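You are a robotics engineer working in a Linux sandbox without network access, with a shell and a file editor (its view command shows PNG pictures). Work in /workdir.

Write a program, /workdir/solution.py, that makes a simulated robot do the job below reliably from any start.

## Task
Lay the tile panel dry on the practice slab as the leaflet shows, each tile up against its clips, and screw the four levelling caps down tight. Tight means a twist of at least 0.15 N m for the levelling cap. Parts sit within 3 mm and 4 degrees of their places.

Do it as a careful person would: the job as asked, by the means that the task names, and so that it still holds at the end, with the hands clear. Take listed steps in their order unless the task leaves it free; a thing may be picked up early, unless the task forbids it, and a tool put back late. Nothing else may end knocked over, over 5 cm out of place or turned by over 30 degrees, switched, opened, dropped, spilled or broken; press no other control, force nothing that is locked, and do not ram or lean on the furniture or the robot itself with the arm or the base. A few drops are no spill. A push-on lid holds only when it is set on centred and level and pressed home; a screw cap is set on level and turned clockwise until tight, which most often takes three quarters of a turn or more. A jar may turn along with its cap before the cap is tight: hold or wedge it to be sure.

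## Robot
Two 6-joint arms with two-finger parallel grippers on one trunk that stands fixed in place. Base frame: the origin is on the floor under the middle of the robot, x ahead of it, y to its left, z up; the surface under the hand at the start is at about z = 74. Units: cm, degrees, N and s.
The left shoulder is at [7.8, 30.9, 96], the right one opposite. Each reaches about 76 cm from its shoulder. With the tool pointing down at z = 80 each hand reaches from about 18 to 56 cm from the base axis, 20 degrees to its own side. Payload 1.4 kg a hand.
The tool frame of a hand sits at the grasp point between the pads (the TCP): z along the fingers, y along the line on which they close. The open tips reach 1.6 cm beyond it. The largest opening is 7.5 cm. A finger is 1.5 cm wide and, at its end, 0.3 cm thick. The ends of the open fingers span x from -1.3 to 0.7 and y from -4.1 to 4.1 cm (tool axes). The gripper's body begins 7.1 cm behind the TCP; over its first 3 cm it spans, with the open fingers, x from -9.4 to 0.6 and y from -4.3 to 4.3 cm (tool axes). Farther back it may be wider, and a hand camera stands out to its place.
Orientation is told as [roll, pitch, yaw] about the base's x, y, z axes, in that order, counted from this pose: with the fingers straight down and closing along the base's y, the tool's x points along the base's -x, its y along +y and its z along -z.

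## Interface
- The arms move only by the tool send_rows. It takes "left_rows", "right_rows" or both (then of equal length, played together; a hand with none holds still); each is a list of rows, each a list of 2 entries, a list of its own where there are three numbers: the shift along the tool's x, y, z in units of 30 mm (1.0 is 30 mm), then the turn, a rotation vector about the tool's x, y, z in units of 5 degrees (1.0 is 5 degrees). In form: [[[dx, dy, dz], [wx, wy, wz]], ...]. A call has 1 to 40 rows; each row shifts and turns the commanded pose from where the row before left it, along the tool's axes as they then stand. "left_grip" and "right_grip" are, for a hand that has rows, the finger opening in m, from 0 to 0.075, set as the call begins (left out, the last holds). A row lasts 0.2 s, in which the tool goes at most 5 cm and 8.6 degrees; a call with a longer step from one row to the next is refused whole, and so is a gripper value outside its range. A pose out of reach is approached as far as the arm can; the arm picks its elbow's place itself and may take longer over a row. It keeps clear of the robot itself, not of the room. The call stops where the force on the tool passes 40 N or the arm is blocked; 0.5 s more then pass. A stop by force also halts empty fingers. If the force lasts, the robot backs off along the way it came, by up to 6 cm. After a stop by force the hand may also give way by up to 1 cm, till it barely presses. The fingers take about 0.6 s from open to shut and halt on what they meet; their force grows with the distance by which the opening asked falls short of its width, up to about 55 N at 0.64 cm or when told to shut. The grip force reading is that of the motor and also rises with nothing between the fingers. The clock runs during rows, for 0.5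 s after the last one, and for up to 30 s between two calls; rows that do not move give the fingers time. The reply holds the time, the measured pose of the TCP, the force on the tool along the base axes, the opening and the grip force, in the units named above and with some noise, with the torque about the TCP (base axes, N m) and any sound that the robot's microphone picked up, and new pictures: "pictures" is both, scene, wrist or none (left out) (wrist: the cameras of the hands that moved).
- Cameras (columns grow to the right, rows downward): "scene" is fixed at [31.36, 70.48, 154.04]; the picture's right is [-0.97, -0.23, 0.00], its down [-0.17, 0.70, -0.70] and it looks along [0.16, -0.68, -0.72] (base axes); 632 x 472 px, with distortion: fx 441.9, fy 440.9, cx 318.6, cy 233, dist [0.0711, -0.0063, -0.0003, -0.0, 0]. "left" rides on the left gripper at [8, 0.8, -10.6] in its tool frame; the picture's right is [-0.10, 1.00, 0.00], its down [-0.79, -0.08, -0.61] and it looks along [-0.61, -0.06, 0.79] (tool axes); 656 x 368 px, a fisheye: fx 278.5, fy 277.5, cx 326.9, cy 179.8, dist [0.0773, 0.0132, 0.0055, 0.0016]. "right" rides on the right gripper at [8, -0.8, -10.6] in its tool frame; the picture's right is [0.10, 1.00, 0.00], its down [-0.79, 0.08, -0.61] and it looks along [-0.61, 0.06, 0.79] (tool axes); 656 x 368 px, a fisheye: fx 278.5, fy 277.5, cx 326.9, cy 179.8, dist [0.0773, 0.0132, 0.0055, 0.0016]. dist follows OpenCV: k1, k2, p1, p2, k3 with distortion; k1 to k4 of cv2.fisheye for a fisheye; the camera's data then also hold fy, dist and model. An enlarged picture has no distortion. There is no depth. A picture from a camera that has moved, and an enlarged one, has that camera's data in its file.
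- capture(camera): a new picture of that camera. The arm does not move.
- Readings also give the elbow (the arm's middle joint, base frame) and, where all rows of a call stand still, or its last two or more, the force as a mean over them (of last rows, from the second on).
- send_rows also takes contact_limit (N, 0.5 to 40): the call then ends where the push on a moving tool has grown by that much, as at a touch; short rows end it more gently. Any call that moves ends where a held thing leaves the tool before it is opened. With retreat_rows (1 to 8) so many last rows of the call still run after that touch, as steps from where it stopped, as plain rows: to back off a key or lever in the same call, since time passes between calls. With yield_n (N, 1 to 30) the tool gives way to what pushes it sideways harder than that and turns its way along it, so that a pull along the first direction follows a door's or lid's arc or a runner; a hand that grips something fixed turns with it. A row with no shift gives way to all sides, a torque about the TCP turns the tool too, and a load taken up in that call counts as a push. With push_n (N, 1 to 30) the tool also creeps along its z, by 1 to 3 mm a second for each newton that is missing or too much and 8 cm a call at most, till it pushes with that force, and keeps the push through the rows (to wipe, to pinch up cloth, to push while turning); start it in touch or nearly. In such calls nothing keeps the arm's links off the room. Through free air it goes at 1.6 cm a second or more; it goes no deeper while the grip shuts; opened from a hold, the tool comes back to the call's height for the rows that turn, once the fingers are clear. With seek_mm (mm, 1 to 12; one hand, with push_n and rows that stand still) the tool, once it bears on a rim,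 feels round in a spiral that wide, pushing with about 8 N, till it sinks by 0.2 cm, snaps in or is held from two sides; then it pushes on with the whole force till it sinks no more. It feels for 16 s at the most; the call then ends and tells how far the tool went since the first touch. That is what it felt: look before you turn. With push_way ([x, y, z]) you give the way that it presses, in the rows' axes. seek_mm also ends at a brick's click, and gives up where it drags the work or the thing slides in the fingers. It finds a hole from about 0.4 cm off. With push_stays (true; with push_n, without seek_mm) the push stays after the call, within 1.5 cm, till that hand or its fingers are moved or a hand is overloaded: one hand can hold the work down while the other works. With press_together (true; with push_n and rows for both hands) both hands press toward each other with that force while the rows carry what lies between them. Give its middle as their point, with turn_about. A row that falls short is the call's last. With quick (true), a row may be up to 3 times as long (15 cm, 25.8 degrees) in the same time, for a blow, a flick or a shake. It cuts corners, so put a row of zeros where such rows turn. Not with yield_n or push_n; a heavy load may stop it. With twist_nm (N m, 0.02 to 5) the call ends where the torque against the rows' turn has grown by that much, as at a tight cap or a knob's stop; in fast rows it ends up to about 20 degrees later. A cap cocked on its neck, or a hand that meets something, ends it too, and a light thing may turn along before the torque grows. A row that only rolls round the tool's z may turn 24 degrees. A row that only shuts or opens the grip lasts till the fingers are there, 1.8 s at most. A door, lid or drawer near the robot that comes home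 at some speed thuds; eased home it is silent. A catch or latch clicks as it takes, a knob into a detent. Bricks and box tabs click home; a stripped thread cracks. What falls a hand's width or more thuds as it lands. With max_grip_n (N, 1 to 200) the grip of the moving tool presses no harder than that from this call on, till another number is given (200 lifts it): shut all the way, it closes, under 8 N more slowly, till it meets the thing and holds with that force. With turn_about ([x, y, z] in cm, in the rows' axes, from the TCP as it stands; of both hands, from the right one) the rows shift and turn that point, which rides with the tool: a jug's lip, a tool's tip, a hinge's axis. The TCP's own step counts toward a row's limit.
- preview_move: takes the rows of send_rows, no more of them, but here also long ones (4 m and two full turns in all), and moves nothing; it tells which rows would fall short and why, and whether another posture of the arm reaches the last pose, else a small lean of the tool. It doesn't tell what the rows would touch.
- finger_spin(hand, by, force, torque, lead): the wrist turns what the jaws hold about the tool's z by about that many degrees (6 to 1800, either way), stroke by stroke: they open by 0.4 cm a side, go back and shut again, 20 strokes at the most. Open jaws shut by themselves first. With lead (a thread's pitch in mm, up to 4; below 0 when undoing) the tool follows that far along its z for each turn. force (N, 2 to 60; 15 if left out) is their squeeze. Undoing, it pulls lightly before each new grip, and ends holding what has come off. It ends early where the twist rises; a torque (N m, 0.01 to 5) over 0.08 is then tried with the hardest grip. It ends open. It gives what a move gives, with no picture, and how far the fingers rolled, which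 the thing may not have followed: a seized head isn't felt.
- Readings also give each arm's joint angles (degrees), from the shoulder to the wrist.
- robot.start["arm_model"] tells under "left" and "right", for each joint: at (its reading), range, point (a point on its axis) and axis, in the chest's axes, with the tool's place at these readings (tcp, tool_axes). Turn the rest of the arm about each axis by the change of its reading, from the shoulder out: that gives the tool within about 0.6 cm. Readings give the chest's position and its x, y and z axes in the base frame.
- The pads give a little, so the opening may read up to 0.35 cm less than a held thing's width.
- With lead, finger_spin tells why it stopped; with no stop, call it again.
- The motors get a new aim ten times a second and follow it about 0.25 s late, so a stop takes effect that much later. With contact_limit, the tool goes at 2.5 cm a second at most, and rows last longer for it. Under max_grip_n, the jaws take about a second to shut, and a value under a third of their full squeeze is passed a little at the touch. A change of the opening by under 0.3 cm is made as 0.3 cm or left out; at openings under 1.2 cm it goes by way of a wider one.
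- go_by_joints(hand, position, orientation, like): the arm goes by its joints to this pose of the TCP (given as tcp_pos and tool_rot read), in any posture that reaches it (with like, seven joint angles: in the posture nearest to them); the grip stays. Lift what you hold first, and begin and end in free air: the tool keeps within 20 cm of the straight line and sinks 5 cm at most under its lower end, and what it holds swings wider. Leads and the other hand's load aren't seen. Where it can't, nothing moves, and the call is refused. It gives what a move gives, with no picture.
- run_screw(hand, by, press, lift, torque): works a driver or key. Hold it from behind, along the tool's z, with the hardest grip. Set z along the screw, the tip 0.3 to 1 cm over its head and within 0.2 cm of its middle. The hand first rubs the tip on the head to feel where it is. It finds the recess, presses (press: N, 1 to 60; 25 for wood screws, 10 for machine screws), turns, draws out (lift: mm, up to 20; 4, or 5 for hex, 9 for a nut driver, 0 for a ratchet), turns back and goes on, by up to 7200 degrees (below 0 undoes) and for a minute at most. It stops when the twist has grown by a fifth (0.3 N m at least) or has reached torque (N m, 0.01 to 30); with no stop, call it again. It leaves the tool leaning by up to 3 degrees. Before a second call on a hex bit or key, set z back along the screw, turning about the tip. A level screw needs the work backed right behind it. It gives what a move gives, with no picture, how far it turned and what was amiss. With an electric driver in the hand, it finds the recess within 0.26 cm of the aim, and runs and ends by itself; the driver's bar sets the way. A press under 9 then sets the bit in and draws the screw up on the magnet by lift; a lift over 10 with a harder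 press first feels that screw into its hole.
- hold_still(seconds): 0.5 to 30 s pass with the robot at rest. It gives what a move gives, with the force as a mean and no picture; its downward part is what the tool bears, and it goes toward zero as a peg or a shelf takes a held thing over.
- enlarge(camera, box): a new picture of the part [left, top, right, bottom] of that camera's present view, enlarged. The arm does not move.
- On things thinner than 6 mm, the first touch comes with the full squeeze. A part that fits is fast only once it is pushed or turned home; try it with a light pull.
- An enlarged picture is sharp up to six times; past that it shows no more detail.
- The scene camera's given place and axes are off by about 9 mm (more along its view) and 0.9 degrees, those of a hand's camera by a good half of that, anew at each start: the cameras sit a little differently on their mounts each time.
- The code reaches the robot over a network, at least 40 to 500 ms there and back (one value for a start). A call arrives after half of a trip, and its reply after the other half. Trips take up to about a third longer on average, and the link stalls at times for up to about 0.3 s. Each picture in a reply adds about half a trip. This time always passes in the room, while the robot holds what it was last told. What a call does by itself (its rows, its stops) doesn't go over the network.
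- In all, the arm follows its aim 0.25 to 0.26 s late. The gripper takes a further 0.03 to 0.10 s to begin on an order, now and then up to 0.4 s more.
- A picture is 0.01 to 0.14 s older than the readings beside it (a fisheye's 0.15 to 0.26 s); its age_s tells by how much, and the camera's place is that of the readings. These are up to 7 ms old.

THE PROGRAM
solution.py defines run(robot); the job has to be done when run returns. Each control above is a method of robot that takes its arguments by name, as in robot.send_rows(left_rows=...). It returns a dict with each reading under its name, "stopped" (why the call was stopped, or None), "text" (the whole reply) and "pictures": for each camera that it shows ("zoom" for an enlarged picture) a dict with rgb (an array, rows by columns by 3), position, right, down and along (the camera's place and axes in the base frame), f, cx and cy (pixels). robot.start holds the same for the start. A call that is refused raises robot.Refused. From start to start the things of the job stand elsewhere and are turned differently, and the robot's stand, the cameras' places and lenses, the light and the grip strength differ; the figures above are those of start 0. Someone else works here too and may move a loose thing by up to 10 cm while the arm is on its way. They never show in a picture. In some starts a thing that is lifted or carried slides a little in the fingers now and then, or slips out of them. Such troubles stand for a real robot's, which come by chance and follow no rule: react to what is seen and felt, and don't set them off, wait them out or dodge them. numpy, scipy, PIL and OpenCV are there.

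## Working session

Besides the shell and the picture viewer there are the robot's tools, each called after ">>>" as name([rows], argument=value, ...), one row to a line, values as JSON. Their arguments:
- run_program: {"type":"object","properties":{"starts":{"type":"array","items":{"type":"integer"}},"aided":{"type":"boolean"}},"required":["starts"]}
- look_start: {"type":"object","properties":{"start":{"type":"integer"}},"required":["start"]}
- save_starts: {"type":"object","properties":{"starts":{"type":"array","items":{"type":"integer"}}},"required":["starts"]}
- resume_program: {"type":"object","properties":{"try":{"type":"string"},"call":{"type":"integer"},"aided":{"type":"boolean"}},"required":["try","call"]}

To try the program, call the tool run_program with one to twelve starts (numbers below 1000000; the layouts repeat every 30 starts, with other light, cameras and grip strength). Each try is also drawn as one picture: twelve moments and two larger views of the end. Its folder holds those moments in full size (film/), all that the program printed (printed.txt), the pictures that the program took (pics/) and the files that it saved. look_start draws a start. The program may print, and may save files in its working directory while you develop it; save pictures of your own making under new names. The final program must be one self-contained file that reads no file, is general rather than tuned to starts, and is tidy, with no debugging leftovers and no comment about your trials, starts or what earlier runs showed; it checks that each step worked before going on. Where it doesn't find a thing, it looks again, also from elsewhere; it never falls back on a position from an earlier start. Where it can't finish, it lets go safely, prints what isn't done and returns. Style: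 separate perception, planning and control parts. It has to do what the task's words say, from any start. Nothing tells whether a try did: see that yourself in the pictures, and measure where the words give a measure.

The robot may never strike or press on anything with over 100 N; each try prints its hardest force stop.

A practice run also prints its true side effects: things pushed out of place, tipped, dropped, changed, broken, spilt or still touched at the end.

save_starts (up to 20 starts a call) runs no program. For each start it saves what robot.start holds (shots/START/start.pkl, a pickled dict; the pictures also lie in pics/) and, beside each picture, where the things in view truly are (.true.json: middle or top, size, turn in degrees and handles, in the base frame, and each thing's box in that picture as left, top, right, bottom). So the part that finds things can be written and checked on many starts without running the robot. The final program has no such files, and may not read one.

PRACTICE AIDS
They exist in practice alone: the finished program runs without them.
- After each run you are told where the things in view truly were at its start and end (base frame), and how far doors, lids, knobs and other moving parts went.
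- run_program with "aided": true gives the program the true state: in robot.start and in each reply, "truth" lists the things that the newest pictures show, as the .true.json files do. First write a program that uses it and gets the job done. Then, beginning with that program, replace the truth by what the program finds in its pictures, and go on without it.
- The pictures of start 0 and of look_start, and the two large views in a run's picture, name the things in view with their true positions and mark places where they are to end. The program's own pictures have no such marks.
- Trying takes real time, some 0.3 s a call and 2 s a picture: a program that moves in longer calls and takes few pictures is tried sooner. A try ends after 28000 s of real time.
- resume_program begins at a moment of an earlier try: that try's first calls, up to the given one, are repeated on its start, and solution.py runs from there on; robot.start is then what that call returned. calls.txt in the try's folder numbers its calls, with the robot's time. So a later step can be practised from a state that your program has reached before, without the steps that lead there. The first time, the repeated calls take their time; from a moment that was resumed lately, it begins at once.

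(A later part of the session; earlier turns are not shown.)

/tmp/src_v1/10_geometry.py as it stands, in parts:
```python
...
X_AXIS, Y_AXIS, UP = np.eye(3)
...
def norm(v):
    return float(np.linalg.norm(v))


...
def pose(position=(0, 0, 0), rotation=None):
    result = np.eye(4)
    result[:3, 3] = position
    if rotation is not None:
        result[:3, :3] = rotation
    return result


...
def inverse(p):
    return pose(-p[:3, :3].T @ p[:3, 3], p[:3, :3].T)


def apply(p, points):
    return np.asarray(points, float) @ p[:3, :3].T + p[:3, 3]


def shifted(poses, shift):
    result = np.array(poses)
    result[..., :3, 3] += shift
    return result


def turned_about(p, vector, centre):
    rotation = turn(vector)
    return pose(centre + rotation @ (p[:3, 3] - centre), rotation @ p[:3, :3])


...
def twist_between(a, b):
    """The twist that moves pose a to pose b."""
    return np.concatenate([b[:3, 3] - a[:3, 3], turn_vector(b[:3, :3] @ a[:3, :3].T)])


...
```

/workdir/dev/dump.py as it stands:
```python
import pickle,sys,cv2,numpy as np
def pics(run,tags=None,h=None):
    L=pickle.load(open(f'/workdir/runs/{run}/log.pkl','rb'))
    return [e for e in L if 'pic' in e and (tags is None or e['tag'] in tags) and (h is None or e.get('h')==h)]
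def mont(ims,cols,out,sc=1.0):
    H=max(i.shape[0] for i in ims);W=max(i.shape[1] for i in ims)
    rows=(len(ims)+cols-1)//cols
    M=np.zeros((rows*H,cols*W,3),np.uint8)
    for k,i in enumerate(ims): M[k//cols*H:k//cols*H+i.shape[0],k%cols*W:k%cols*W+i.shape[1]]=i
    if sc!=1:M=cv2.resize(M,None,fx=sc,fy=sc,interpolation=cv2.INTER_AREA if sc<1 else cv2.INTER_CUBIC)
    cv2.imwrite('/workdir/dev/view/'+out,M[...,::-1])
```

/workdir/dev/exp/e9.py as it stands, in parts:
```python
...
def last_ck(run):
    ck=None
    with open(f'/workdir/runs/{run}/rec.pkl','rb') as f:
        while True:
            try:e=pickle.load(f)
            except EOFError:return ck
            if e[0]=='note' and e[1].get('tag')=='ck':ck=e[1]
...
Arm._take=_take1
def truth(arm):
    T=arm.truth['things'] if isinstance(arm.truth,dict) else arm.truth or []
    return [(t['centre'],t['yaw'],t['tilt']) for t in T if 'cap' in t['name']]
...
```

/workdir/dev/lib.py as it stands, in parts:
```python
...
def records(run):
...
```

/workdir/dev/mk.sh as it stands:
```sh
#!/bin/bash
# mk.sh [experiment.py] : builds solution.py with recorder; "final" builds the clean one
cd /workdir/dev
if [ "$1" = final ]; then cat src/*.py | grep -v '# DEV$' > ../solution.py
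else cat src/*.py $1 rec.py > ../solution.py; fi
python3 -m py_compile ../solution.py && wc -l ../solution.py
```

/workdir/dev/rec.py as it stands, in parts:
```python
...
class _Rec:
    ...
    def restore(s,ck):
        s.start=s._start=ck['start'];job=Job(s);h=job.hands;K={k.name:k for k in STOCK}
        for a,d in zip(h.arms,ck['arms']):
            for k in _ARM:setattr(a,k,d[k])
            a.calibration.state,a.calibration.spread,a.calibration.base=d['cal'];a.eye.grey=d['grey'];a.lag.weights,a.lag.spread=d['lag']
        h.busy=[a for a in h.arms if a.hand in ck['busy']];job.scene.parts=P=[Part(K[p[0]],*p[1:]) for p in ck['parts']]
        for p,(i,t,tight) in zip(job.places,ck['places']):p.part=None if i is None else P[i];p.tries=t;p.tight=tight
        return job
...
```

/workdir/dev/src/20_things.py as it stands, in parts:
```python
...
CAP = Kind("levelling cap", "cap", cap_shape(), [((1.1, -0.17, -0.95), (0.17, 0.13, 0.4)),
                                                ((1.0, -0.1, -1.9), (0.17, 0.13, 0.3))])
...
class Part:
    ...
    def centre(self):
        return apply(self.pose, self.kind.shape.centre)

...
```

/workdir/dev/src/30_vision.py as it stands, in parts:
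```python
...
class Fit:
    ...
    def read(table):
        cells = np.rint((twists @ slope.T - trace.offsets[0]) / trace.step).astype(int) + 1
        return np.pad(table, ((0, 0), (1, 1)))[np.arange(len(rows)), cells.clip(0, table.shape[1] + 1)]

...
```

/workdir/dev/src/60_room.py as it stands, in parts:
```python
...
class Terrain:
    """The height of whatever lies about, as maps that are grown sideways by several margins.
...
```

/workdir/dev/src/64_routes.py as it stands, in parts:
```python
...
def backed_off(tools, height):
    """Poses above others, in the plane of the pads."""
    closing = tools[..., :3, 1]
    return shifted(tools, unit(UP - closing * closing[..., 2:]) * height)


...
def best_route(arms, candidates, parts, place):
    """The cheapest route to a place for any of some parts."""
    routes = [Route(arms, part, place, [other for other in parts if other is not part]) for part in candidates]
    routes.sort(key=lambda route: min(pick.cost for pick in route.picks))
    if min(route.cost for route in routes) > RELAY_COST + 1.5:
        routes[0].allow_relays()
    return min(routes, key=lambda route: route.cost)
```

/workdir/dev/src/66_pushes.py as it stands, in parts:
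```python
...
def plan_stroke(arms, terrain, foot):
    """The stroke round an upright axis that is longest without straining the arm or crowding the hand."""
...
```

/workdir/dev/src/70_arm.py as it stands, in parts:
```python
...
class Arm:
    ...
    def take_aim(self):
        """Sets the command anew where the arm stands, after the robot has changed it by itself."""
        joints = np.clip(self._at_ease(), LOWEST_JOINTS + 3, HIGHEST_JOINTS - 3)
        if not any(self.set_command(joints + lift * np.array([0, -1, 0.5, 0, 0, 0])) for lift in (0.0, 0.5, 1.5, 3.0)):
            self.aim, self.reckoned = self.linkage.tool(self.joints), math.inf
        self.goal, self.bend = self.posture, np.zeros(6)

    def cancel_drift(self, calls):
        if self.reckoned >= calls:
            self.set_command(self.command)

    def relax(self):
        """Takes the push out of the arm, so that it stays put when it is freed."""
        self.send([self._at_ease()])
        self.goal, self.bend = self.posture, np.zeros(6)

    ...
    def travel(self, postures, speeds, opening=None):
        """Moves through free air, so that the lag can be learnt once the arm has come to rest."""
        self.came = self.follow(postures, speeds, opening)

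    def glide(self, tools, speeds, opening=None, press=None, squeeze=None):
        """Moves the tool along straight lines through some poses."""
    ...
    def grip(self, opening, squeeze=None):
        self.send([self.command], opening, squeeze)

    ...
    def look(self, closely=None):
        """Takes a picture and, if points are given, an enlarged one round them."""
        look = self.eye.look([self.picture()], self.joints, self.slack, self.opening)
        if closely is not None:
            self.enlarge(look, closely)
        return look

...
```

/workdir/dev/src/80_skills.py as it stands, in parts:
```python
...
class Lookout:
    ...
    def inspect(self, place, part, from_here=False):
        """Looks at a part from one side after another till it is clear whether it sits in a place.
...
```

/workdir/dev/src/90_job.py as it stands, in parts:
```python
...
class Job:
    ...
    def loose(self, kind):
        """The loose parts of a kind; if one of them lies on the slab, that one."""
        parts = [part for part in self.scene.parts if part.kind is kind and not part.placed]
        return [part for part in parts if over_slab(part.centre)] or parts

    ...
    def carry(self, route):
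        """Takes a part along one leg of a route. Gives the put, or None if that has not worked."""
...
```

```bash
cd /workdir/dev && head -22 ../runs/014_start24/printed.txt | cut -c1-150; python3 - <<'E'
exec(open('/workdir/dev/lib.py').read())
t=0
for e in records('014_start24'):
    if e[0]=='note':
        if e[1]['tag']=='sync':print('  sync',e[2],e[1]['hand'],e[1]['calls'],e[1]['jump'])
    elif e[0]!='refused':
        if e[2]['_n']>=45 or e[0]=='go_by_joints':print(e[2]['_n'],e[0],round(e[2]['time']-t,1),len(e[1].get('left_rows',[])),e[2].get('left_tcp_pos'),e[2].get('left_tool_rot'),e[2].get('left_moment'),e[2].get('left_contact_force'),e[2].get('left_grip_width'),e[2].get('left_grasp_force'))
        t=e[2].get('time',t)
E
```

```text
#5 the cap at x = 3, y = 5: left [11.4 41.1  2.2] yaw-2 t30 r0 cost 0.2
   at 0 [-0.06  0.06  0.03 -0.15  0.37 -0.05]
   width 2.56 2.6
   #10 grip 0.75 0.64 [ 0.08  0.03  0.   -0.41  0.67  0.16] False
   #13 grip 0.74 0.64 [ 0.01 -0.02  0.02  0.33  0.38 -0.19] True
  #13 put True [2.4 5.4 5.3] yaw-50 t31 r-0 0.0 [0. 0. 0.]
   hover [ 0.14 -0.02 -0.13 -0.26  0.69 -0.07]
   level 0.7 rise -0.22 [-0.04  0.   -0.23  0.11  0.33  0.15]
   level -0.2 rise 0.11 [-0.1   0.04  0.09  0.26  0.54  0.11]
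   slide [ 0.   0.  -1.2] miss [-0.2   0.27 -0.3 ] [0.73 0.88 1.04]
   #18 grip 0.89 0.63 [ 0.01  0.01  0.01 -0.29  0.31  0.19] True
   seen [-0.01  0.14 -0.01  1.11  0.86  0.52]
   #24 inspect None True 0.95 [-0.04  0.21  1.29 -0.02 -0.45 -4.84] sd [0.04 0.05 0.06 0.55 0.43 2.47] False
[([47.7, 9.2, 80.0], -138.0, 0)]
left 180 [2.7 5.2 4.2] yaw80 t-0 r0
   #30 h 1.29 sq 10 twist 0.07 [ 0.15 -0.02  0.16 -0.11  0.02  0.07] [ 9.2 -5.1 -0.5] 3.88
   #33 h 1.14 sq 10 twist 0.09 [ 0.13 -0.19  0.08 -0.67 -0.08  1.04] [ 6.6 -3.6 -0.9] 2.62
   #35 h 0.99 sq 10 twist 0.09 [ 0.22  0.02  0.2  -0.34 -0.17  1.3 ] [ 8.  -3.7  0.2] 2.62
   #37 h 0.84 sq 10 twist 0.10 [ 0.15  0.01  0.23 -0.39  0.14  0.81] [ 9.3 -5.3 -0.2] 2.6
   #40 h 0.69 sq 10 twist 0.07 [ 0.18  0.    0.11 -0.47  0.18  0.99] [ 9.5 -4.9 -0.1] 2.58
   #42 h 0.54 sq 10 twist 0.04 [ 0.17  0.03  0.13 -0.32 -0.01  1.31] [ 8.9 -5.2  0.1] 2.58
   #44 h 0.39 sq 10 twist 0.04 [ 0.15 -0.    0.18 -0.55 -0.14  1.16] [ 8.9 -5.1 -0.3] 2.62
1 go_by_joints 1.2 0 [35.22, 2.87, 83.72] [-4.4, -29.0, 0.7] [-0.13, 0.0, 0.01] [0.1, 0.4, -4.0] 7.5 0.0
  sync 1 left 0 [ 0.12 -0.11  0.19 -0.15 -0.14  0.02]
2 go_by_joints 1.0 0 [35.21, 2.88, 83.73] [-4.3, -29.0, 0.7] [-0.13, -0.01, 0.01] [0.2, 0.5, -3.5] 7.5 0.0
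  sync 2 right 0 [-0.22 -0.06 -0.05  0.    0.24 -0.28]
32 go_by_joints 1.0 0 [47.45, 8.5, 82.41] [-3.3, 2.0, 78.6] [-0.02, 0.07, -0.08] [8.7, -1.5, -1.7] 3.88 0.0
  sync 32 left 24 [ 0.06 -0.01  0.    0.   -0.01  0.8 ]
39 go_by_joints 1.0 0 [47.49, 8.28, 82.02] [-3.8, 2.1, 78.3] [-0.01, 0.08, -0.06] [8.2, -2.8, -1.6] 3.7 0.0
  sync 39 left 6 [ 0.11 -0.03 -0.08 -0.1  -0.26  0.76]
45 send_rows 6.7 28 [47.49, 8.25, 81.66] [-3.5, 1.9, 77.5] [-0.02, 0.09, -0.06] [8.6, -3.1, -0.6] 3.72 0.0
46 go_by_joints 1.0 0 [47.42, 8.31, 81.55] [-3.4, 2.0, 78.4] [-0.01, 0.04, -0.05] [9.3, -3.8, -2.1] 3.72 0.1
  sync 46 left 6 [-0.07  0.07 -0.11  0.01  0.02  0.92]
47 send_rows 7.4 29 [47.49, 7.94, 81.14] [3.3, -3.6, -100.5] [0.04, -0.06, 0.09] [7.9, -4.5, -0.6] 2.62 6.5
48 send_rows 6.6 28 [47.41, 8.3, 81.45] [-3.4, 1.9, 77.6] [-0.05, 0.09, -0.08] [8.8, -2.6, -1.4] 3.72 0.1
49 send_rows 7.4 29 [47.54, 8.35, 81.02] [2.6, -3.3, -99.7] [-0.07, -0.03, 0.15] [8.1, -2.7, 0.0] 2.62 9.0
50 send_rows 6.7 28 [47.42, 8.31, 81.4] [-3.6, 2.0, 77.7] [-0.02, 0.06, -0.08] [8.4, -2.1, -1.3] 3.7 0.0
51 send_rows 7.4 29 [47.59, 8.72, 81.07] [2.5, -2.6, -99.4] [-0.07, -0.08, 0.12] [9.5, -3.0, -0.1] 2.64 9.0
52 send_rows 6.7 28 [47.36, 8.32, 81.45] [-3.6, 1.9, 77.5] [-0.02, 0.12, -0.09] [8.4, -3.3, -1.7] 3.72 0.2
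53 go_by_joints 1.1 0 [47.47, 8.25, 81.44] [-3.7, 2.0, 78.2] [-0.03, 0.09, -0.07] [8.2, -2.6, -1.2] 3.72 0.1
  sync 53 left 6 [ 0.13 -0.04  0.   -0.07 -0.18  0.77]
54 send_rows 7.0 29 [48.3, 6.41, 81.15] [2.2, -8.2, -72.2] [-0.02, -0.04, -0.08] [1.0, -1.5, -0.3] 0.0 17.7
55 go_by_joints 1.1 0 [48.29, 6.39, 81.16] [2.1, -8.3, -72.0] [-0.04, -0.03, -0.01] [-1.2, -0.2, -1.5] 0.0 18.2
  sync 55 left 1 [-0.04 -0.02 -0.02 -0.06  0.09  0.09]
```

```bash
cd /workdir/dev && rm -rf /tmp/variant* && python3 - <<'E'
s=open('exp/e9.py').read()
i=s.index("def truth(arm)")
s=s[:i]+'''def truth(arm,foot=(47.7,9.2)):
    T=arm.truth['things'] if isinstance(arm.truth,dict) else arm.truth or []
    return ' '.join(f"{t['name'][:1] if 'tile' in t['name'] else t['name'][-4:]}{t['centre']}{t['yaw']:.0f}/{t['tilt']}" for t in T if math.dist(t['centre'][:2],foot)<(6.5 if 'tile' in t['name'] else 2)).replace(', ',',')
def run(robot):
    import os
    for variant in range(5):
        try:os.mkdir(f'/tmp/variant{variant}');break
        except FileExistsError:pass
    print('variant',variant)
    ck=last_ck('012_start24');job=REC.restore(ck);hands=job.hands
    place=job.steps[-2][0];foot=place.pose[:3,3]
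    for a in hands.arms:a.cancel_drift(0)
    part=min(job.loose(CAP),key=lambda p:norm(p.centre[:2]-(12,41)))
    for _ in range(2):
        put=job.carry(best_route(hands.arms,[part],job.scene.parts,place))
        if put and put.is_final:break
    hands.inspect(place,part,True);print(truth(hands.busy[0]))
    stroke=plan_stroke(hands.arms,Terrain([p for p in job.scene.parts if norm(p.centre[:2]-foot[:2])>1]),foot)
    arm=stroke.arm;point=apply(inverse(stroke.tools[0]),foot+UP*2.4);height=1.2
    hands.travel(arm,backed_off(shifted(stroke.tools[0],UP*height),3),stroke.opening);hands.look(arm);arm.glide([shifted(stroke.tools[0],UP*height)],.7)
    send=arm.send;take_aim=arm.take_aim
    def state(tag,goal):print(f'#{REC.n} {tag} Mz {arm.moment[2]:.2f} F{arm.force} w{arm.opening}',twist_between(goal,arm.tool))
    def pic():arm.send([arm.command],pictures='wrist');print('      ',truth(arm))
    for k in range(12):
        heights=np.maximum(np.linspace(height,height-.15,len(stroke.tools)),0.2);height-=.15
        tools=shifted(stroke.tools,np.outer(heights,UP))
        arm.send=lambda c,o=None,s=None,**kw:send(c,o,s,twist_nm=(0.08,0.2)[variant%2],**kw);arm.take_aim=lambda:None
        try:arm.glide(tools[1:],1.9,0.,(-UP*1.0,point),(40,55)[variant%2]);stop=None
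        except Stopped as s:stop=s
        del arm.send,arm.take_aim
        i=int(np.argmin([norm(twist_between(t,arm.tool)[3:]) for t in tools]))
        state(f'k{k} h{height:.2f} i{i} {stop}',tools[i])
        if stop:
            arm.take_aim();state('aimed',tools[i])
        if k>=6 or k==2 or stop:pic()
        arm.grip(stroke.opening)
        if i:arm.glide(shifted(stroke.tools[i-1::-1],UP*heights[-1]),1.9)
        if k%2 or stop:arm.cancel_drift(0)
        if stop and height<0.4:break
    hands.look(arm);print(truth(arm))
    start=shifted(stroke.tools[2],UP*.2);arm.glide([start],1.0)
    arm.glide([turned_about(start,-UP*5,foot)],.3);arm.send([arm.command]);state('dry',turned_about(start,-UP*5,foot))
    arm.grip(0,200);state('shut',turned_about(start,-UP*5,foot))
    try:
      for a in (6,7,8,9,10,11,12,13,14,16,18,20,23,26,30,35,40):
        goal=turned_about(start,-UP*a,foot);arm.glide([goal],.2,None,(-UP*1.0,point));arm.send([arm.command]);state(f'step {a}',goal)
        if a in(8,11,14,20,30,40):pic()
    except Stopped as s:print(s)
    arm.relax();arm.grip(3.8);arm.glide([backed_off(arm.tool,5)],1.0);arm.grip(7.5);part.pose=place.pose;hands.inspect(place,part,True);print(truth(arm))
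'''
open('exp/e10.py','w').write(s)
E
./mk.sh exp/e10.py; (while true; do echo $(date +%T) $(free -m | awk 'NR==2{print $3}') $(ps -eo rss,pcpu,cmd | grep robot_link | grep -v grep | awk '{printf "%d/%s ", $1/1024,$2}'); sleep 60; done > /tmp/monitor.log 2>&1 &)
```

```text
2547 ../solution.py
```

>>> resume_program(try="012_start24", call=622, aided=true)

```text
start 24: the program ran to its end; ended at 1468 s after 116 calls; force stops 0; side effects: none; picture: runs/015_start24/film.png
truly, at the start (base frame, cm): black brick tile middle [32.4, -28.8, 75.7], turned 0.0 degrees; white brick tile middle [34.3, 36.0, 75.7], turned 0.0 degrees; white brick tile middle [47.0, 44.0, 75.7], turned 2.0 degrees; white brick tile middle [26.7, -37.2, 75.7], turned -7.0 degrees; green brick tile middle [34.3, 44.0, 75.7], turned 0.0 degrees; green brick tile middle [34.3, 28.0, 75.7], turned 2.0 degrees; white brick tile middle [47.0, 28.0, 75.7], turned -2.0 degrees; green brick tile middle [47.0, 36.0, 75.7], turned 0.0 degrees; green brick tile middle [32.1, -20.8, 75.7], turned 4.0 degrees; levelling clip middle [45.0, -20.4, 76.8], turned 88.0 degrees; levelling clip middle [42.5, -25.5, 76.8], turned 2.0 degrees; levelling clip middle [45.3, -31.2, 76.8], turned -69.0 degrees; levelling clip middle [42.9, -37.1, 76.8], turned 2.0 degrees; edge trim middle [49.6, -28.2, 75.9], turned 2.0 degrees; edge trim middle [54.0, -34.9, 75.9], turned 10.0 degrees; levelling cap middle [57.0, 45.0, 76.9], turned -90.0 degrees
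truly, at the end (base frame, cm): black brick tile middle [45.0, 4.0, 76.7], turned 91.0 degrees; white brick tile middle [45.0, -6.3, 76.7], turned -90.0 degrees; white brick tile middle [50.6, 3.9, 76.7], turned -93.0 degrees; white brick tile middle [39.6, 4.0, 76.7], turned 90.0 degrees; green brick tile middle [50.6, 14.2, 76.7], turned -90.0 degrees; green brick tile middle [39.7, -6.3, 76.7], turned -89.0 degrees; white brick tile middle [45.0, 14.5, 76.7], turned -89.0 degrees; green brick tile middle [39.6, 14.4, 76.7], turned -91.0 degrees; green brick tile middle [50.3, -6.3, 76.7], turned 90.0 degrees; levelling clip middle [42.2, 9.2, 77.5], turned 90.0 degrees; levelling clip middle [47.7, 9.2, 77.5], turned 87.0 degrees; levelling clip middle [47.7, -1.2, 77.5], turned 89.0 degrees; levelling clip middle [42.3, -1.1, 77.5], turned 90.0 degrees; edge trim middle [45.1, -12.0, 76.5], turned -90.0 degrees; edge trim middle [45.1, 20.0, 76.5], turned 90.0 degrees; levelling cap middle [47.7, 9.2, 78.9], turned -121.0 degrees
.03 -0.    0.11  0.01  0.36  0.75]
       b[45.0,4.0,76.7]90/0 w[50.6,3.9,76.7]-93/0 g[50.3,14.4,76.7]-88/0 w[44.9,14.4,76.7]-89/0 clip[47.7,9.2,77.5]87/0  cap[47.7,9.2,78.9]-97/0
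#73 step 9 Mz 0.16 F[-5.8  3.3  1.8] w2.53 [ 0.06 -0.02  0.11  0.01  0.37  0.87]
#75 step 10 Mz 0.24 F[-10.2   4.3   1.7] w2.53 [0.04 0.   0.11 0.06 0.5  0.87]
#77 step 11 Mz 0.24 F[-5.4  3.   1.7] w2.53 [0.03 0.   0.12 0.04 0.45 1.15]
       b[45.0,4.0,76.7]90/0 w[50.6,3.9,76.7]-93/0 g[50.4,14.4,76.7]-88/0 w[44.9,14.4,76.7]-89/0 clip[47.7,9.2,77.5]87/0  cap[47.7,9.2,78.9]-100/0
#80 step 12 Mz 0.26 F[-10.5   4.7   1.6] w2.53 [0.03 0.01 0.11 0.06 0.54 1.15]
#82 step 13 Mz 0.23 F[-6.   1.8  3.1] w2.53 [0.02 0.01 0.12 0.04 0.49 1.48]
#84 step 14 Mz 0.31 F[-7.   1.5  1.4] w2.53 [ 0.09 -0.01  0.14  0.1   0.64  1.51]
       b[45.0,4.0,76.7]90/0 w[50.6,3.9,76.7]-93/0 g[50.4,14.3,76.7]-88/0 w[45.0,14.4,76.7]-90/0 clip[47.7,9.2,77.5]87/0  cap[47.7,9.2,78.9]-103/0
#87 step 16 Mz 0.27 F[-10.4   4.1   1.3] w2.53 [0.01 0.05 0.11 0.08 0.6  1.79]
#89 step 18 Mz 0.33 F[-7.5  2.5  1.2] w2.53 [0.08 0.01 0.12 0.   0.63 1.92]
#91 step 20 Mz 0.36 F[-9.8  4.6  0.1] w2.53 [-0.02  0.02  0.12 -0.    0.62  2.48]
       b[44.9,4.1,76.7]90/0 w[50.6,3.9,76.7]-93/0 g[50.4,14.3,76.7]-89/0 w[45.1,14.5,76.7]-90/0 clip[47.7,9.2,77.5]87/0  cap[47.7,9.2,78.9]-108/0
#94 step 23 Mz 0.42 F[-9.9  4.4  1.2] w2.53 [ 0.04 -0.    0.1  -0.06  0.63  2.52]
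#96 step 26 Mz 0.54 F[-10.6   4.1   1.3] w2.53 [ 0.05 -0.01  0.11 -0.07  0.9   3.04]
#98 step 30 Mz 0.61 F[-4.1  2.4  1.7] w2.53 [ 0.06 -0.05  0.12 -0.05  0.92  3.78]
       b[44.9,4.1,76.7]90/0 w[50.6,3.9,76.7]-93/0 g[50.5,14.3,76.7]-90/0 w[45.1,14.5,76.7]-90/0 clip[47.7,9.2,77.5]86/0  cap[47.7,9.2,78.9]-116/0
#101 step 35 Mz 0.68 F[-10.4   4.6   1.4] w2.53 [ 0.06 -0.03  0.1  -0.02  1.04  4.11]
#103 step 40 Mz 0.74 F[-5.6  2.9  1.4] w2.53 [ 0.1  -0.03  0.12 -0.14  0.91  4.96]
       b[44.9,4.1,76.7]90/0 w[50.6,3.9,76.7]-93/0 g[50.7,14.2,76.7]-91/0 w[45.1,14.5,76.7]-90/0 clip[47.7,9.2,77.5]86/0  cap[47.7,9.2,78.9]-122/0
   #110 inspect None True 0.86 [-0.04 -0.01  0.28 -0.07  0.02  0.08] sd [0.04 0.02 0.11 0.35 0.51 2.41] None
   #113 inspect -80 True 0.81 [ 0.02  0.06  0.37 -0.53 -0.08  0.68] sd [0.01 0.04 0.1  0.58 0.35 4.16] None
   #116 inspect 0 True 0.88 [-0.02  0.05  0.21 -0.31 -0.11  0.91] sd [0.03 0.01 0.05 0.3  0.33 3.97] True
b[45.0,4.0,76.7]91/0 w[50.6,3.9,76.7]-93/0 g[50.6,14.2,76.7]-90/0 w[45.0,14.5,76.7]-89/0 clip[47.7,9.2,77.5]87/0  cap[47.7,9.2,78.9]-121/0
```

```bash
cd /workdir/dev; wc -l src/*; cat mk.sh; cat src/00_head.py src/10_geometry.py src/20_things.py
```

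```text
    13 src/00_head.py
   204 src/10_geometry.py
   138 src/20_things.py
   275 src/30_vision.py
   144 src/40_arm_model.py
   136 src/50_search.py
   219 src/55_scene.py
   132 src/60_room.py
   182 src/62_grips.py
   203 src/64_routes.py
    74 src/66_pushes.py
   268 src/70_arm.py
   118 src/80_skills.py
   209 src/82_hands.py
   128 src/90_job.py
  2443 total
#!/bin/bash
# mk.sh [experiment.py] : builds solution.py with recorder; "final" builds the clean one
cd /workdir/dev
if [ "$1" = final ]; then cat src/*.py | grep -v '# DEV$' > ../solution.py
else cat src/*.py $1 rec.py > ../solution.py; fi
python3 -m py_compile ../solution.py && wc -l ../solution.py
"""Lays a dry tile panel on the practice slab and screws its levelling caps tight."""

import contextlib
import functools
import itertools
import math
from dataclasses import dataclass, field

import cv2
import numpy as np
from scipy import linalg, ndimage
from scipy.spatial import ConvexHull
from scipy.spatial.transform import Rotation


# =============================================================================
# Geometry: poses are 4 x 4 matrices, lengths are in cm, angles in degrees
# =============================================================================

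X_AXIS, Y_AXIS, UP = np.eye(3)
FINGERS_DOWN = np.diag([-1.0, 1.0, -1.0])


def unit(v):
    v = np.asarray(v, float)
    return v / np.maximum(np.linalg.norm(v, axis=-1, keepdims=True), 1e-12)


def norm(v):
    return float(np.linalg.norm(v))


def columns(rows):
    return tuple(np.array(column) for column in zip(*rows))


def lowest_at(values):
    """The index of the least value of an array."""
    return np.unravel_index(values.argmin(), values.shape)


def turn(vector):
    """Rotation matrix of a rotation vector."""
    return cv2.Rodrigues(np.radians(np.asarray(vector, float)))[0]


def turn_vector(rotation):
    return np.degrees(Rotation.from_matrix(rotation).as_rotvec())


def turn_between(a, b):
    """The shortest rotation vector that takes direction a to direction b."""
    axis = np.cross(a, b)
    return unit(axis) * math.degrees(math.atan2(norm(axis), np.dot(a, b)))


def pose(position=(0, 0, 0), rotation=None):
    result = np.eye(4)
    result[:3, 3] = position
    if rotation is not None:
        result[:3, :3] = rotation
    return result


def flat_pose(position, yaw=0.0):
    return pose(position, turn(UP * yaw))


def inverse(p):
    return pose(-p[:3, :3].T @ p[:3, 3], p[:3, :3].T)


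def apply(p, points):
    return np.asarray(points, float) @ p[:3, :3].T + p[:3, 3]


def shifted(poses, shift):
    result = np.array(poses)
    result[..., :3, 3] += shift
    return result


def turned_about(p, vector, centre):
    rotation = turn(vector)
    return pose(centre + rotation @ (p[:3, 3] - centre), rotation @ p[:3, :3])


def moved(p, twist):
    """The pose shifted by twist[:3] and turned about its origin by twist[3:], in outer axes."""
    return pose(p[:3, 3] + twist[:3], turn(twist[3:]) @ p[:3, :3])


def twist_between(a, b):
    """The twist that moves pose a to pose b."""
    return np.concatenate([b[:3, 3] - a[:3, 3], turn_vector(b[:3, :3] @ a[:3, :3].T)])


def yaw_of(p):
    return math.degrees(math.atan2(p[1, 0], p[0, 0]))


def lean_of(p):
    return math.degrees(math.acos(min(1.0, max(-1.0, p[2, 2]))))


def wrap(angle, period=360.0):
    return (angle + period / 2) % period - period / 2


def tool_rotation(yaw, tilt=0.0, roll=0.0):
    """Fingers down, tilted forward about their closing line, rolled sideways, then yawed."""
    return turn(UP * yaw) @ turn(X_AXIS * roll) @ turn(Y_AXIS * -tilt) @ FINGERS_DOWN


def spread_of(shifts, turns, axes=np.eye(3)):
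    """Covariance of a twist, from its standard deviations along the given axes."""
    sigmas = np.concatenate([np.broadcast_to(shifts, 3), np.broadcast_to(turns, 3)])
    root = np.kron(np.eye(2), axes) * sigmas
    return root @ root.T


def spread_at(spread, lever):
    """A twist's spread, told for a point that lies at a lever's end."""
    carry = np.eye(6)
    carry[:3, 3:] = np.radians(np.cross(np.eye(3), lever).T)
    return carry @ spread @ carry.T


def derivative(function, x, step=1e-3):
    """Jacobian, as twists, of a function that gives a pose."""
    at_x = function(x)
    return np.stack([twist_between(at_x, function(x + step * e)) for e in np.eye(len(x))], 1) / step


class Solid:
    """A convex solid: its corners, its face planes and the edges between its faces."""

    def __init__(self, corners):
        self.corners = np.asarray(corners, float)
        hull = ConvexHull(self.corners)
        self.planes = np.unique(hull.equations.round(6), axis=0)
        self.triangles = list(zip(self.corners[hull.simplices], hull.equations[:, :3]))
        self.edges = []
        for i, neighbours in enumerate(hull.neighbors):
            for k, j in enumerate(neighbours):
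                one, other = hull.equations[i, :3], hull.equations[j, :3]
                if i < j and one @ other < 0.9995:
                    a, b = self.corners[np.delete(hull.simplices[i], k)]
                    self.edges.append((a, b, one, other))

    def crossed(self, start, ends, margin=0.0):
        """Which straight stretches from one start pass through the solid, grown by the margin."""
        at_start = self.planes[:, :3] @ start + self.planes[:, 3] - margin
        change = (ends - start) @ self.planes[:, :3].T
        change[np.abs(change) < 1e-9] = 1e-9
        share = -at_start / change
        enter = np.where(change < 0, share, 0.0).max(axis=-1)
        leave = np.where(change > 0, share, 1.0).min(axis=-1)
        return np.maximum(enter, 0.0) < np.minimum(leave, 1.0)

    def distance(self, points):
        """How far points lie outside the solid, along its face normals."""
        return (points @ self.planes[:, :3].T + self.planes[:, 3]).max(axis=-1)


def oblong(half_x, half_y, z, centre=(0.0, 0.0)):
    return [(centre[0] + i * half_x, centre[1] + j * half_y, z)
            for i, j in ((-1, -1), (1, -1), (1, 1), (-1, 1))]


def block(half_x, half_y, low, high, centre=(0.0, 0.0)):
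    return Solid(oblong(half_x, half_y, low, centre) + oblong(half_x, half_y, high, centre))


def ring(radius, z, count=24):
    angles = np.arange(count) * 2 * np.pi / count
    return [(radius * np.cos(a), radius * np.sin(a), z) for a in angles]


class Shape:
    """A thing as convex solids, with points along the edges by which pictures show it.

    Each point has the direction of its edge and the normals of the two faces that meet there.
    Where lines are given, each by its ends and its outward direction, they stand for the edges.
    Marks are edges within the outline, such as the rim of a hole, each with the number of its solid.
    """

    def __init__(self, solids, spacing, lines=(), marks=()):
        self.solids = solids
        self.corners = np.concatenate([solid.corners for solid in solids])
        self.centre = (self.corners.min(axis=0) + self.corners.max(axis=0)) / 2
        self.radius = np.linalg.norm(self.corners - self.centre, axis=1).max()
        edges = ([(a, b, outward, outward, -1) for a, b, outward in lines]
                 or [edge + (i,) for i, solid in enumerate(solids) for edge in solid.edges])
        rows = []
        for marked, (a, b, one, other, owner) in [(False, edge) for edge in edges] + [(True, mark) for mark in marks]:
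            count = max(1, round(norm(b - a) / spacing))
            for share in (np.arange(count) + 0.5) / count:
                rows.append((a + share * (b - a), unit(b - a), one, other, owner, marked))
        self.points, self.along, self.one, self.other, self.owner, self.marked = columns(rows)

    def skin(self):
        """Points strewn over the surface, and its normals there."""
        triangles, normals = columns(pair for solid in self.solids for pair in solid.triangles)
        areas = np.linalg.norm(np.cross(triangles[:, 1] - triangles[:, 0], triangles[:, 2] - triangles[:, 0]), axis=1)
        random = np.random.default_rng(0)
        chosen = random.choice(len(areas), 300, p=areas / areas.sum())
        points = np.einsum("ni,nij->nj", random.dirichlet((1, 1, 1), len(chosen)), triangles[chosen])
        outside = self.distance(points + 0.05 * normals[chosen]) > 0
        return points[outside], normals[chosen][outside]

    def distance(self, points):
        return np.min([solid.distance(points) for solid in self.solids], axis=0)

    def hides(self, eye, points, margin):
        return np.any([solid.crossed(eye, points, margin) for solid in self.solids], axis=0)


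# =============================================================================
# The things of the job. The work frame lies on the middle of the slab's top, with x across the
# slab away from the robot and y along it. A part's frame lies in the middle of its underside.
# =============================================================================

SLAB_HALF = (11.54, 17.555)
TABLE_Z, BOARD_Z = -2.2, -1.0
SLAB_Z_IN_BASE = 76.2
ROW_PITCH, TILE_PITCH = 5.36, 10.36
POCKET_HALF, POCKET_DEPTH = (1.553, 1.849), 0.2
GROOVE_HALF, GROOVE_DEPTH, GROOVE_Y = (7.925, 0.534), 0.3, 15.996
POCKETS = [(i * ROW_PITCH / 2, j * TILE_PITCH / 2) for i in (1, -1) for j in (1, -1)]
GROOVES = [(0.0, GROOVE_Y), (0.0, -GROOVE_Y)]
TILE_THICKNESS, STRAP_TOP, CAP_HEIGHT = 1.0, 3.12, 3.4
THREAD_LENGTH, THREAD_PITCH = 1.25, 0.3


def over_slab(points, margin=0.0):
    return (np.abs(points[..., :2]) < np.add(SLAB_HALF, margin)).all(axis=-1)


def rim(centre, half, around_hollow):
    """The four lines round an oblong on the slab's top, each with the direction off that top."""
    corners = np.array(oblong(*half, 0.0, centre))
    sides = zip(corners, np.roll(corners, -1, axis=0))
    return [(a, b, unit(np.cross(UP, b - a)) * (1 if around_hollow else -1)) for a, b in sides]


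def slab_shape():
    lines = rim((0.0, 0.0), SLAB_HALF, False)
    lines += [line for centre in POCKETS for line in rim(centre, POCKET_HALF, True)]
    lines += [line for centre in GROOVES for line in rim(centre, GROOVE_HALF, True)]
    return Shape([block(*SLAB_HALF, TABLE_Z, 0.0)], 0.5, lines)


def clip_shape():
    strap = Solid(oblong(0.145, 0.73, 0.19) + oblong(0.145, 0.73, 2.86) + oblong(0.04, 0.52, STRAP_TOP))
    rib = Solid(oblong(1.31, 0.14, 0.19) + oblong(1.31, 0.14, 0.62) + oblong(1.31, 0.02, 0.8))
    return Shape([block(1.5, 1.8, 0.0, 0.17), strap, rib], 0.3)


def loop(corners, facing, outward, solid):
    """Marks round a face; the faces next to it look outward, or inward round a hole."""
    corners = np.array(corners)
    return [(a, b, facing, unit(unit(np.cross(b - a, UP)) * outward + facing * (outward < 0)), solid)
            for a, b in zip(corners, np.roll(corners, -1, axis=0))]


def cap_shape():
    flange = Solid(ring(1.88, 0.0) + ring(1.88, 0.49) + ring(1.31, 1.08))
    body = Solid(ring(1.32, 1.08) + ring(1.32, CAP_HEIGHT))
    marks = (loop(ring(0.77, CAP_HEIGHT, 12), UP, -1, 1) + loop(ring(0.8, 0.35, 12), -UP, -1, 0)
             + loop(ring(1.88, 0.49), UP, 1, 0))
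    return Shape([flange, body], 0.4, marks=marks)


def tile_shape():
    solid = Solid(oblong(2.37, 4.87, 0.0) + oblong(2.5, 5.0, 0.13) + oblong(2.5, 5.0, 0.92) + oblong(2.42, 4.92, 1.0))
    return Shape([solid], 0.5, marks=loop(oblong(2.47, 4.97, 0.97), UP, 1, 0))


@dataclass(eq=False)
class Kind:
    """A kind of thing. Its colours are blobs in the space of log(r/g), log(b/g) and the log of
    the brightness, all against the slab's grey: each is a middle and three widths.
    growth tells by how many pixels its outline usually looks too wide."""
    name: str
    sort: str
    shape: Shape
    colours: list
    growth: float = 0.0


TILE_SHAPE = tile_shape()
SLAB = Kind("slab", "slab", slab_shape(), [((0, 0, -0.1), (0.12, 0.12, 0.45))])
WHITE = Kind("white tile", "tile", TILE_SHAPE, [((0.0, 0.015, 0.13), (0.04, 0.07, 0.15)),
                                                ((0.07, -0.1, -0.35), (0.035, 0.05, 0.2))])
GREEN = Kind("green tile", "tile", TILE_SHAPE, [((-0.33, -0.12, -0.7), (0.08, 0.06, 0.35)),
                                                ((-0.16, -0.05, -0.25), (0.04, 0.04, 0.15))], -0.8)
BLACK = Kind("black tile", "tile", TILE_SHAPE, [((0.01, 0.01, -0.85), (0.035, 0.05, 0.25))], -0.35)
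TRIM = Kind("edge trim", "trim", Shape([block(7.86, 0.5, 0.0, 1.22)], 0.5),
            [((0.2, -0.6, -0.35), (0.04, 0.07, 0.3)), ((0.38, -0.9, -0.8), (0.06, 0.15, 0.3))])
CLIP = Kind("levelling clip", "clip", clip_shape(), [((0.24, -1.55, -0.55), (0.06, 0.3, 0.4)),
                                                    ((0.1, -0.95, -0.15), (0.05, 0.15, 0.25))])
CAP = Kind("levelling cap", "cap", cap_shape(), [((1.1, -0.17, -0.95), (0.17, 0.13, 0.4)),
                                                ((1.0, -0.1, -1.9), (0.17, 0.13, 0.3))])
STOCK = {CLIP: 4, CAP: 4, GREEN: 4, WHITE: 4, BLACK: 1, TRIM: 2}


@dataclass(eq=False)
class Part:
    kind: Kind
    pose: np.ndarray
    spread: np.ndarray = None
    credit: float = 0.0
    placed: bool = False
    failed_grips: list = field(default_factory=list)

    @property
    def centre(self):
        return apply(self.pose, self.kind.shape.centre)

    def distance(self, points):
        return self.kind.shape.distance(apply(inverse(self.pose), points))


# A finger in the tool frame, with y counted outward from its pad. Its sections, from the tip on,
# are z, least x, greatest x and thickness; its outline is the one that the hand's camera sees.
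FINGER_TIP = 1.46
FINGER_SECTIONS = [(FINGER_TIP, -0.6, 0.6, 0.28), (-1.4, -3.1, 0.6, 0.76), (-4.0, -6.0, 0.6, 1.9),
                   (-4.7, -9.4, 0.6, 2.2), (-6.6, -9.4, 0.6, 2.5)]
FINGER_OUTLINE = [(-3.98, 0.148, -2.53), (-1.86, 0.004, -0.15), (-0.557, 0.0, 1.297), (-0.228, 0.003, 1.336),
                  (0.488, 0.006, 1.342), (0.598, 0.234, 1.339), (0.567, 0.311, 1.155), (0.581, 0.759, -1.403),
                  (0.603, 1.46, -3.12)]
WIDEST_OPENING = 7.5


@functools.lru_cache(maxsize=64)
def hand_shape(opening):
    """The gripper with its fingers that far open, in the tool frame."""
    def corners(side, z, least, greatest, thickness):
        return [(x, side * (opening / 2 + y), z) for x in (least, greatest) for y in (0, thickness)]

    fingers = [Solid(corners(side, *a) + corners(side, *b))
               for side in (1, -1) for a, b in zip(FINGER_SECTIONS, FINGER_SECTIONS[1:])]
    return Shape(fingers + [block(5.1, 4.3, -10.1, -6.1, (-4.4, 0.0))], 0.4)


def open_fingers(opening):
    lines = []
    for side in (1, -1):
        points = (np.array(FINGER_OUTLINE) + Y_AXIS * opening / 2) * (1, side, 1)
        outward = [-side * Y_AXIS] * 4 + [UP] + [side * Y_AXIS] * 3
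        lines += zip(points, points[1:], outward)
    shape = Shape([block(2.0, opening / 2, -3.0, 1.4)], 0.15, lines)
    return Kind("fingers", "hand", shape, [((0, 0, -1.5), (0.2, 0.2, 0.5))])
```

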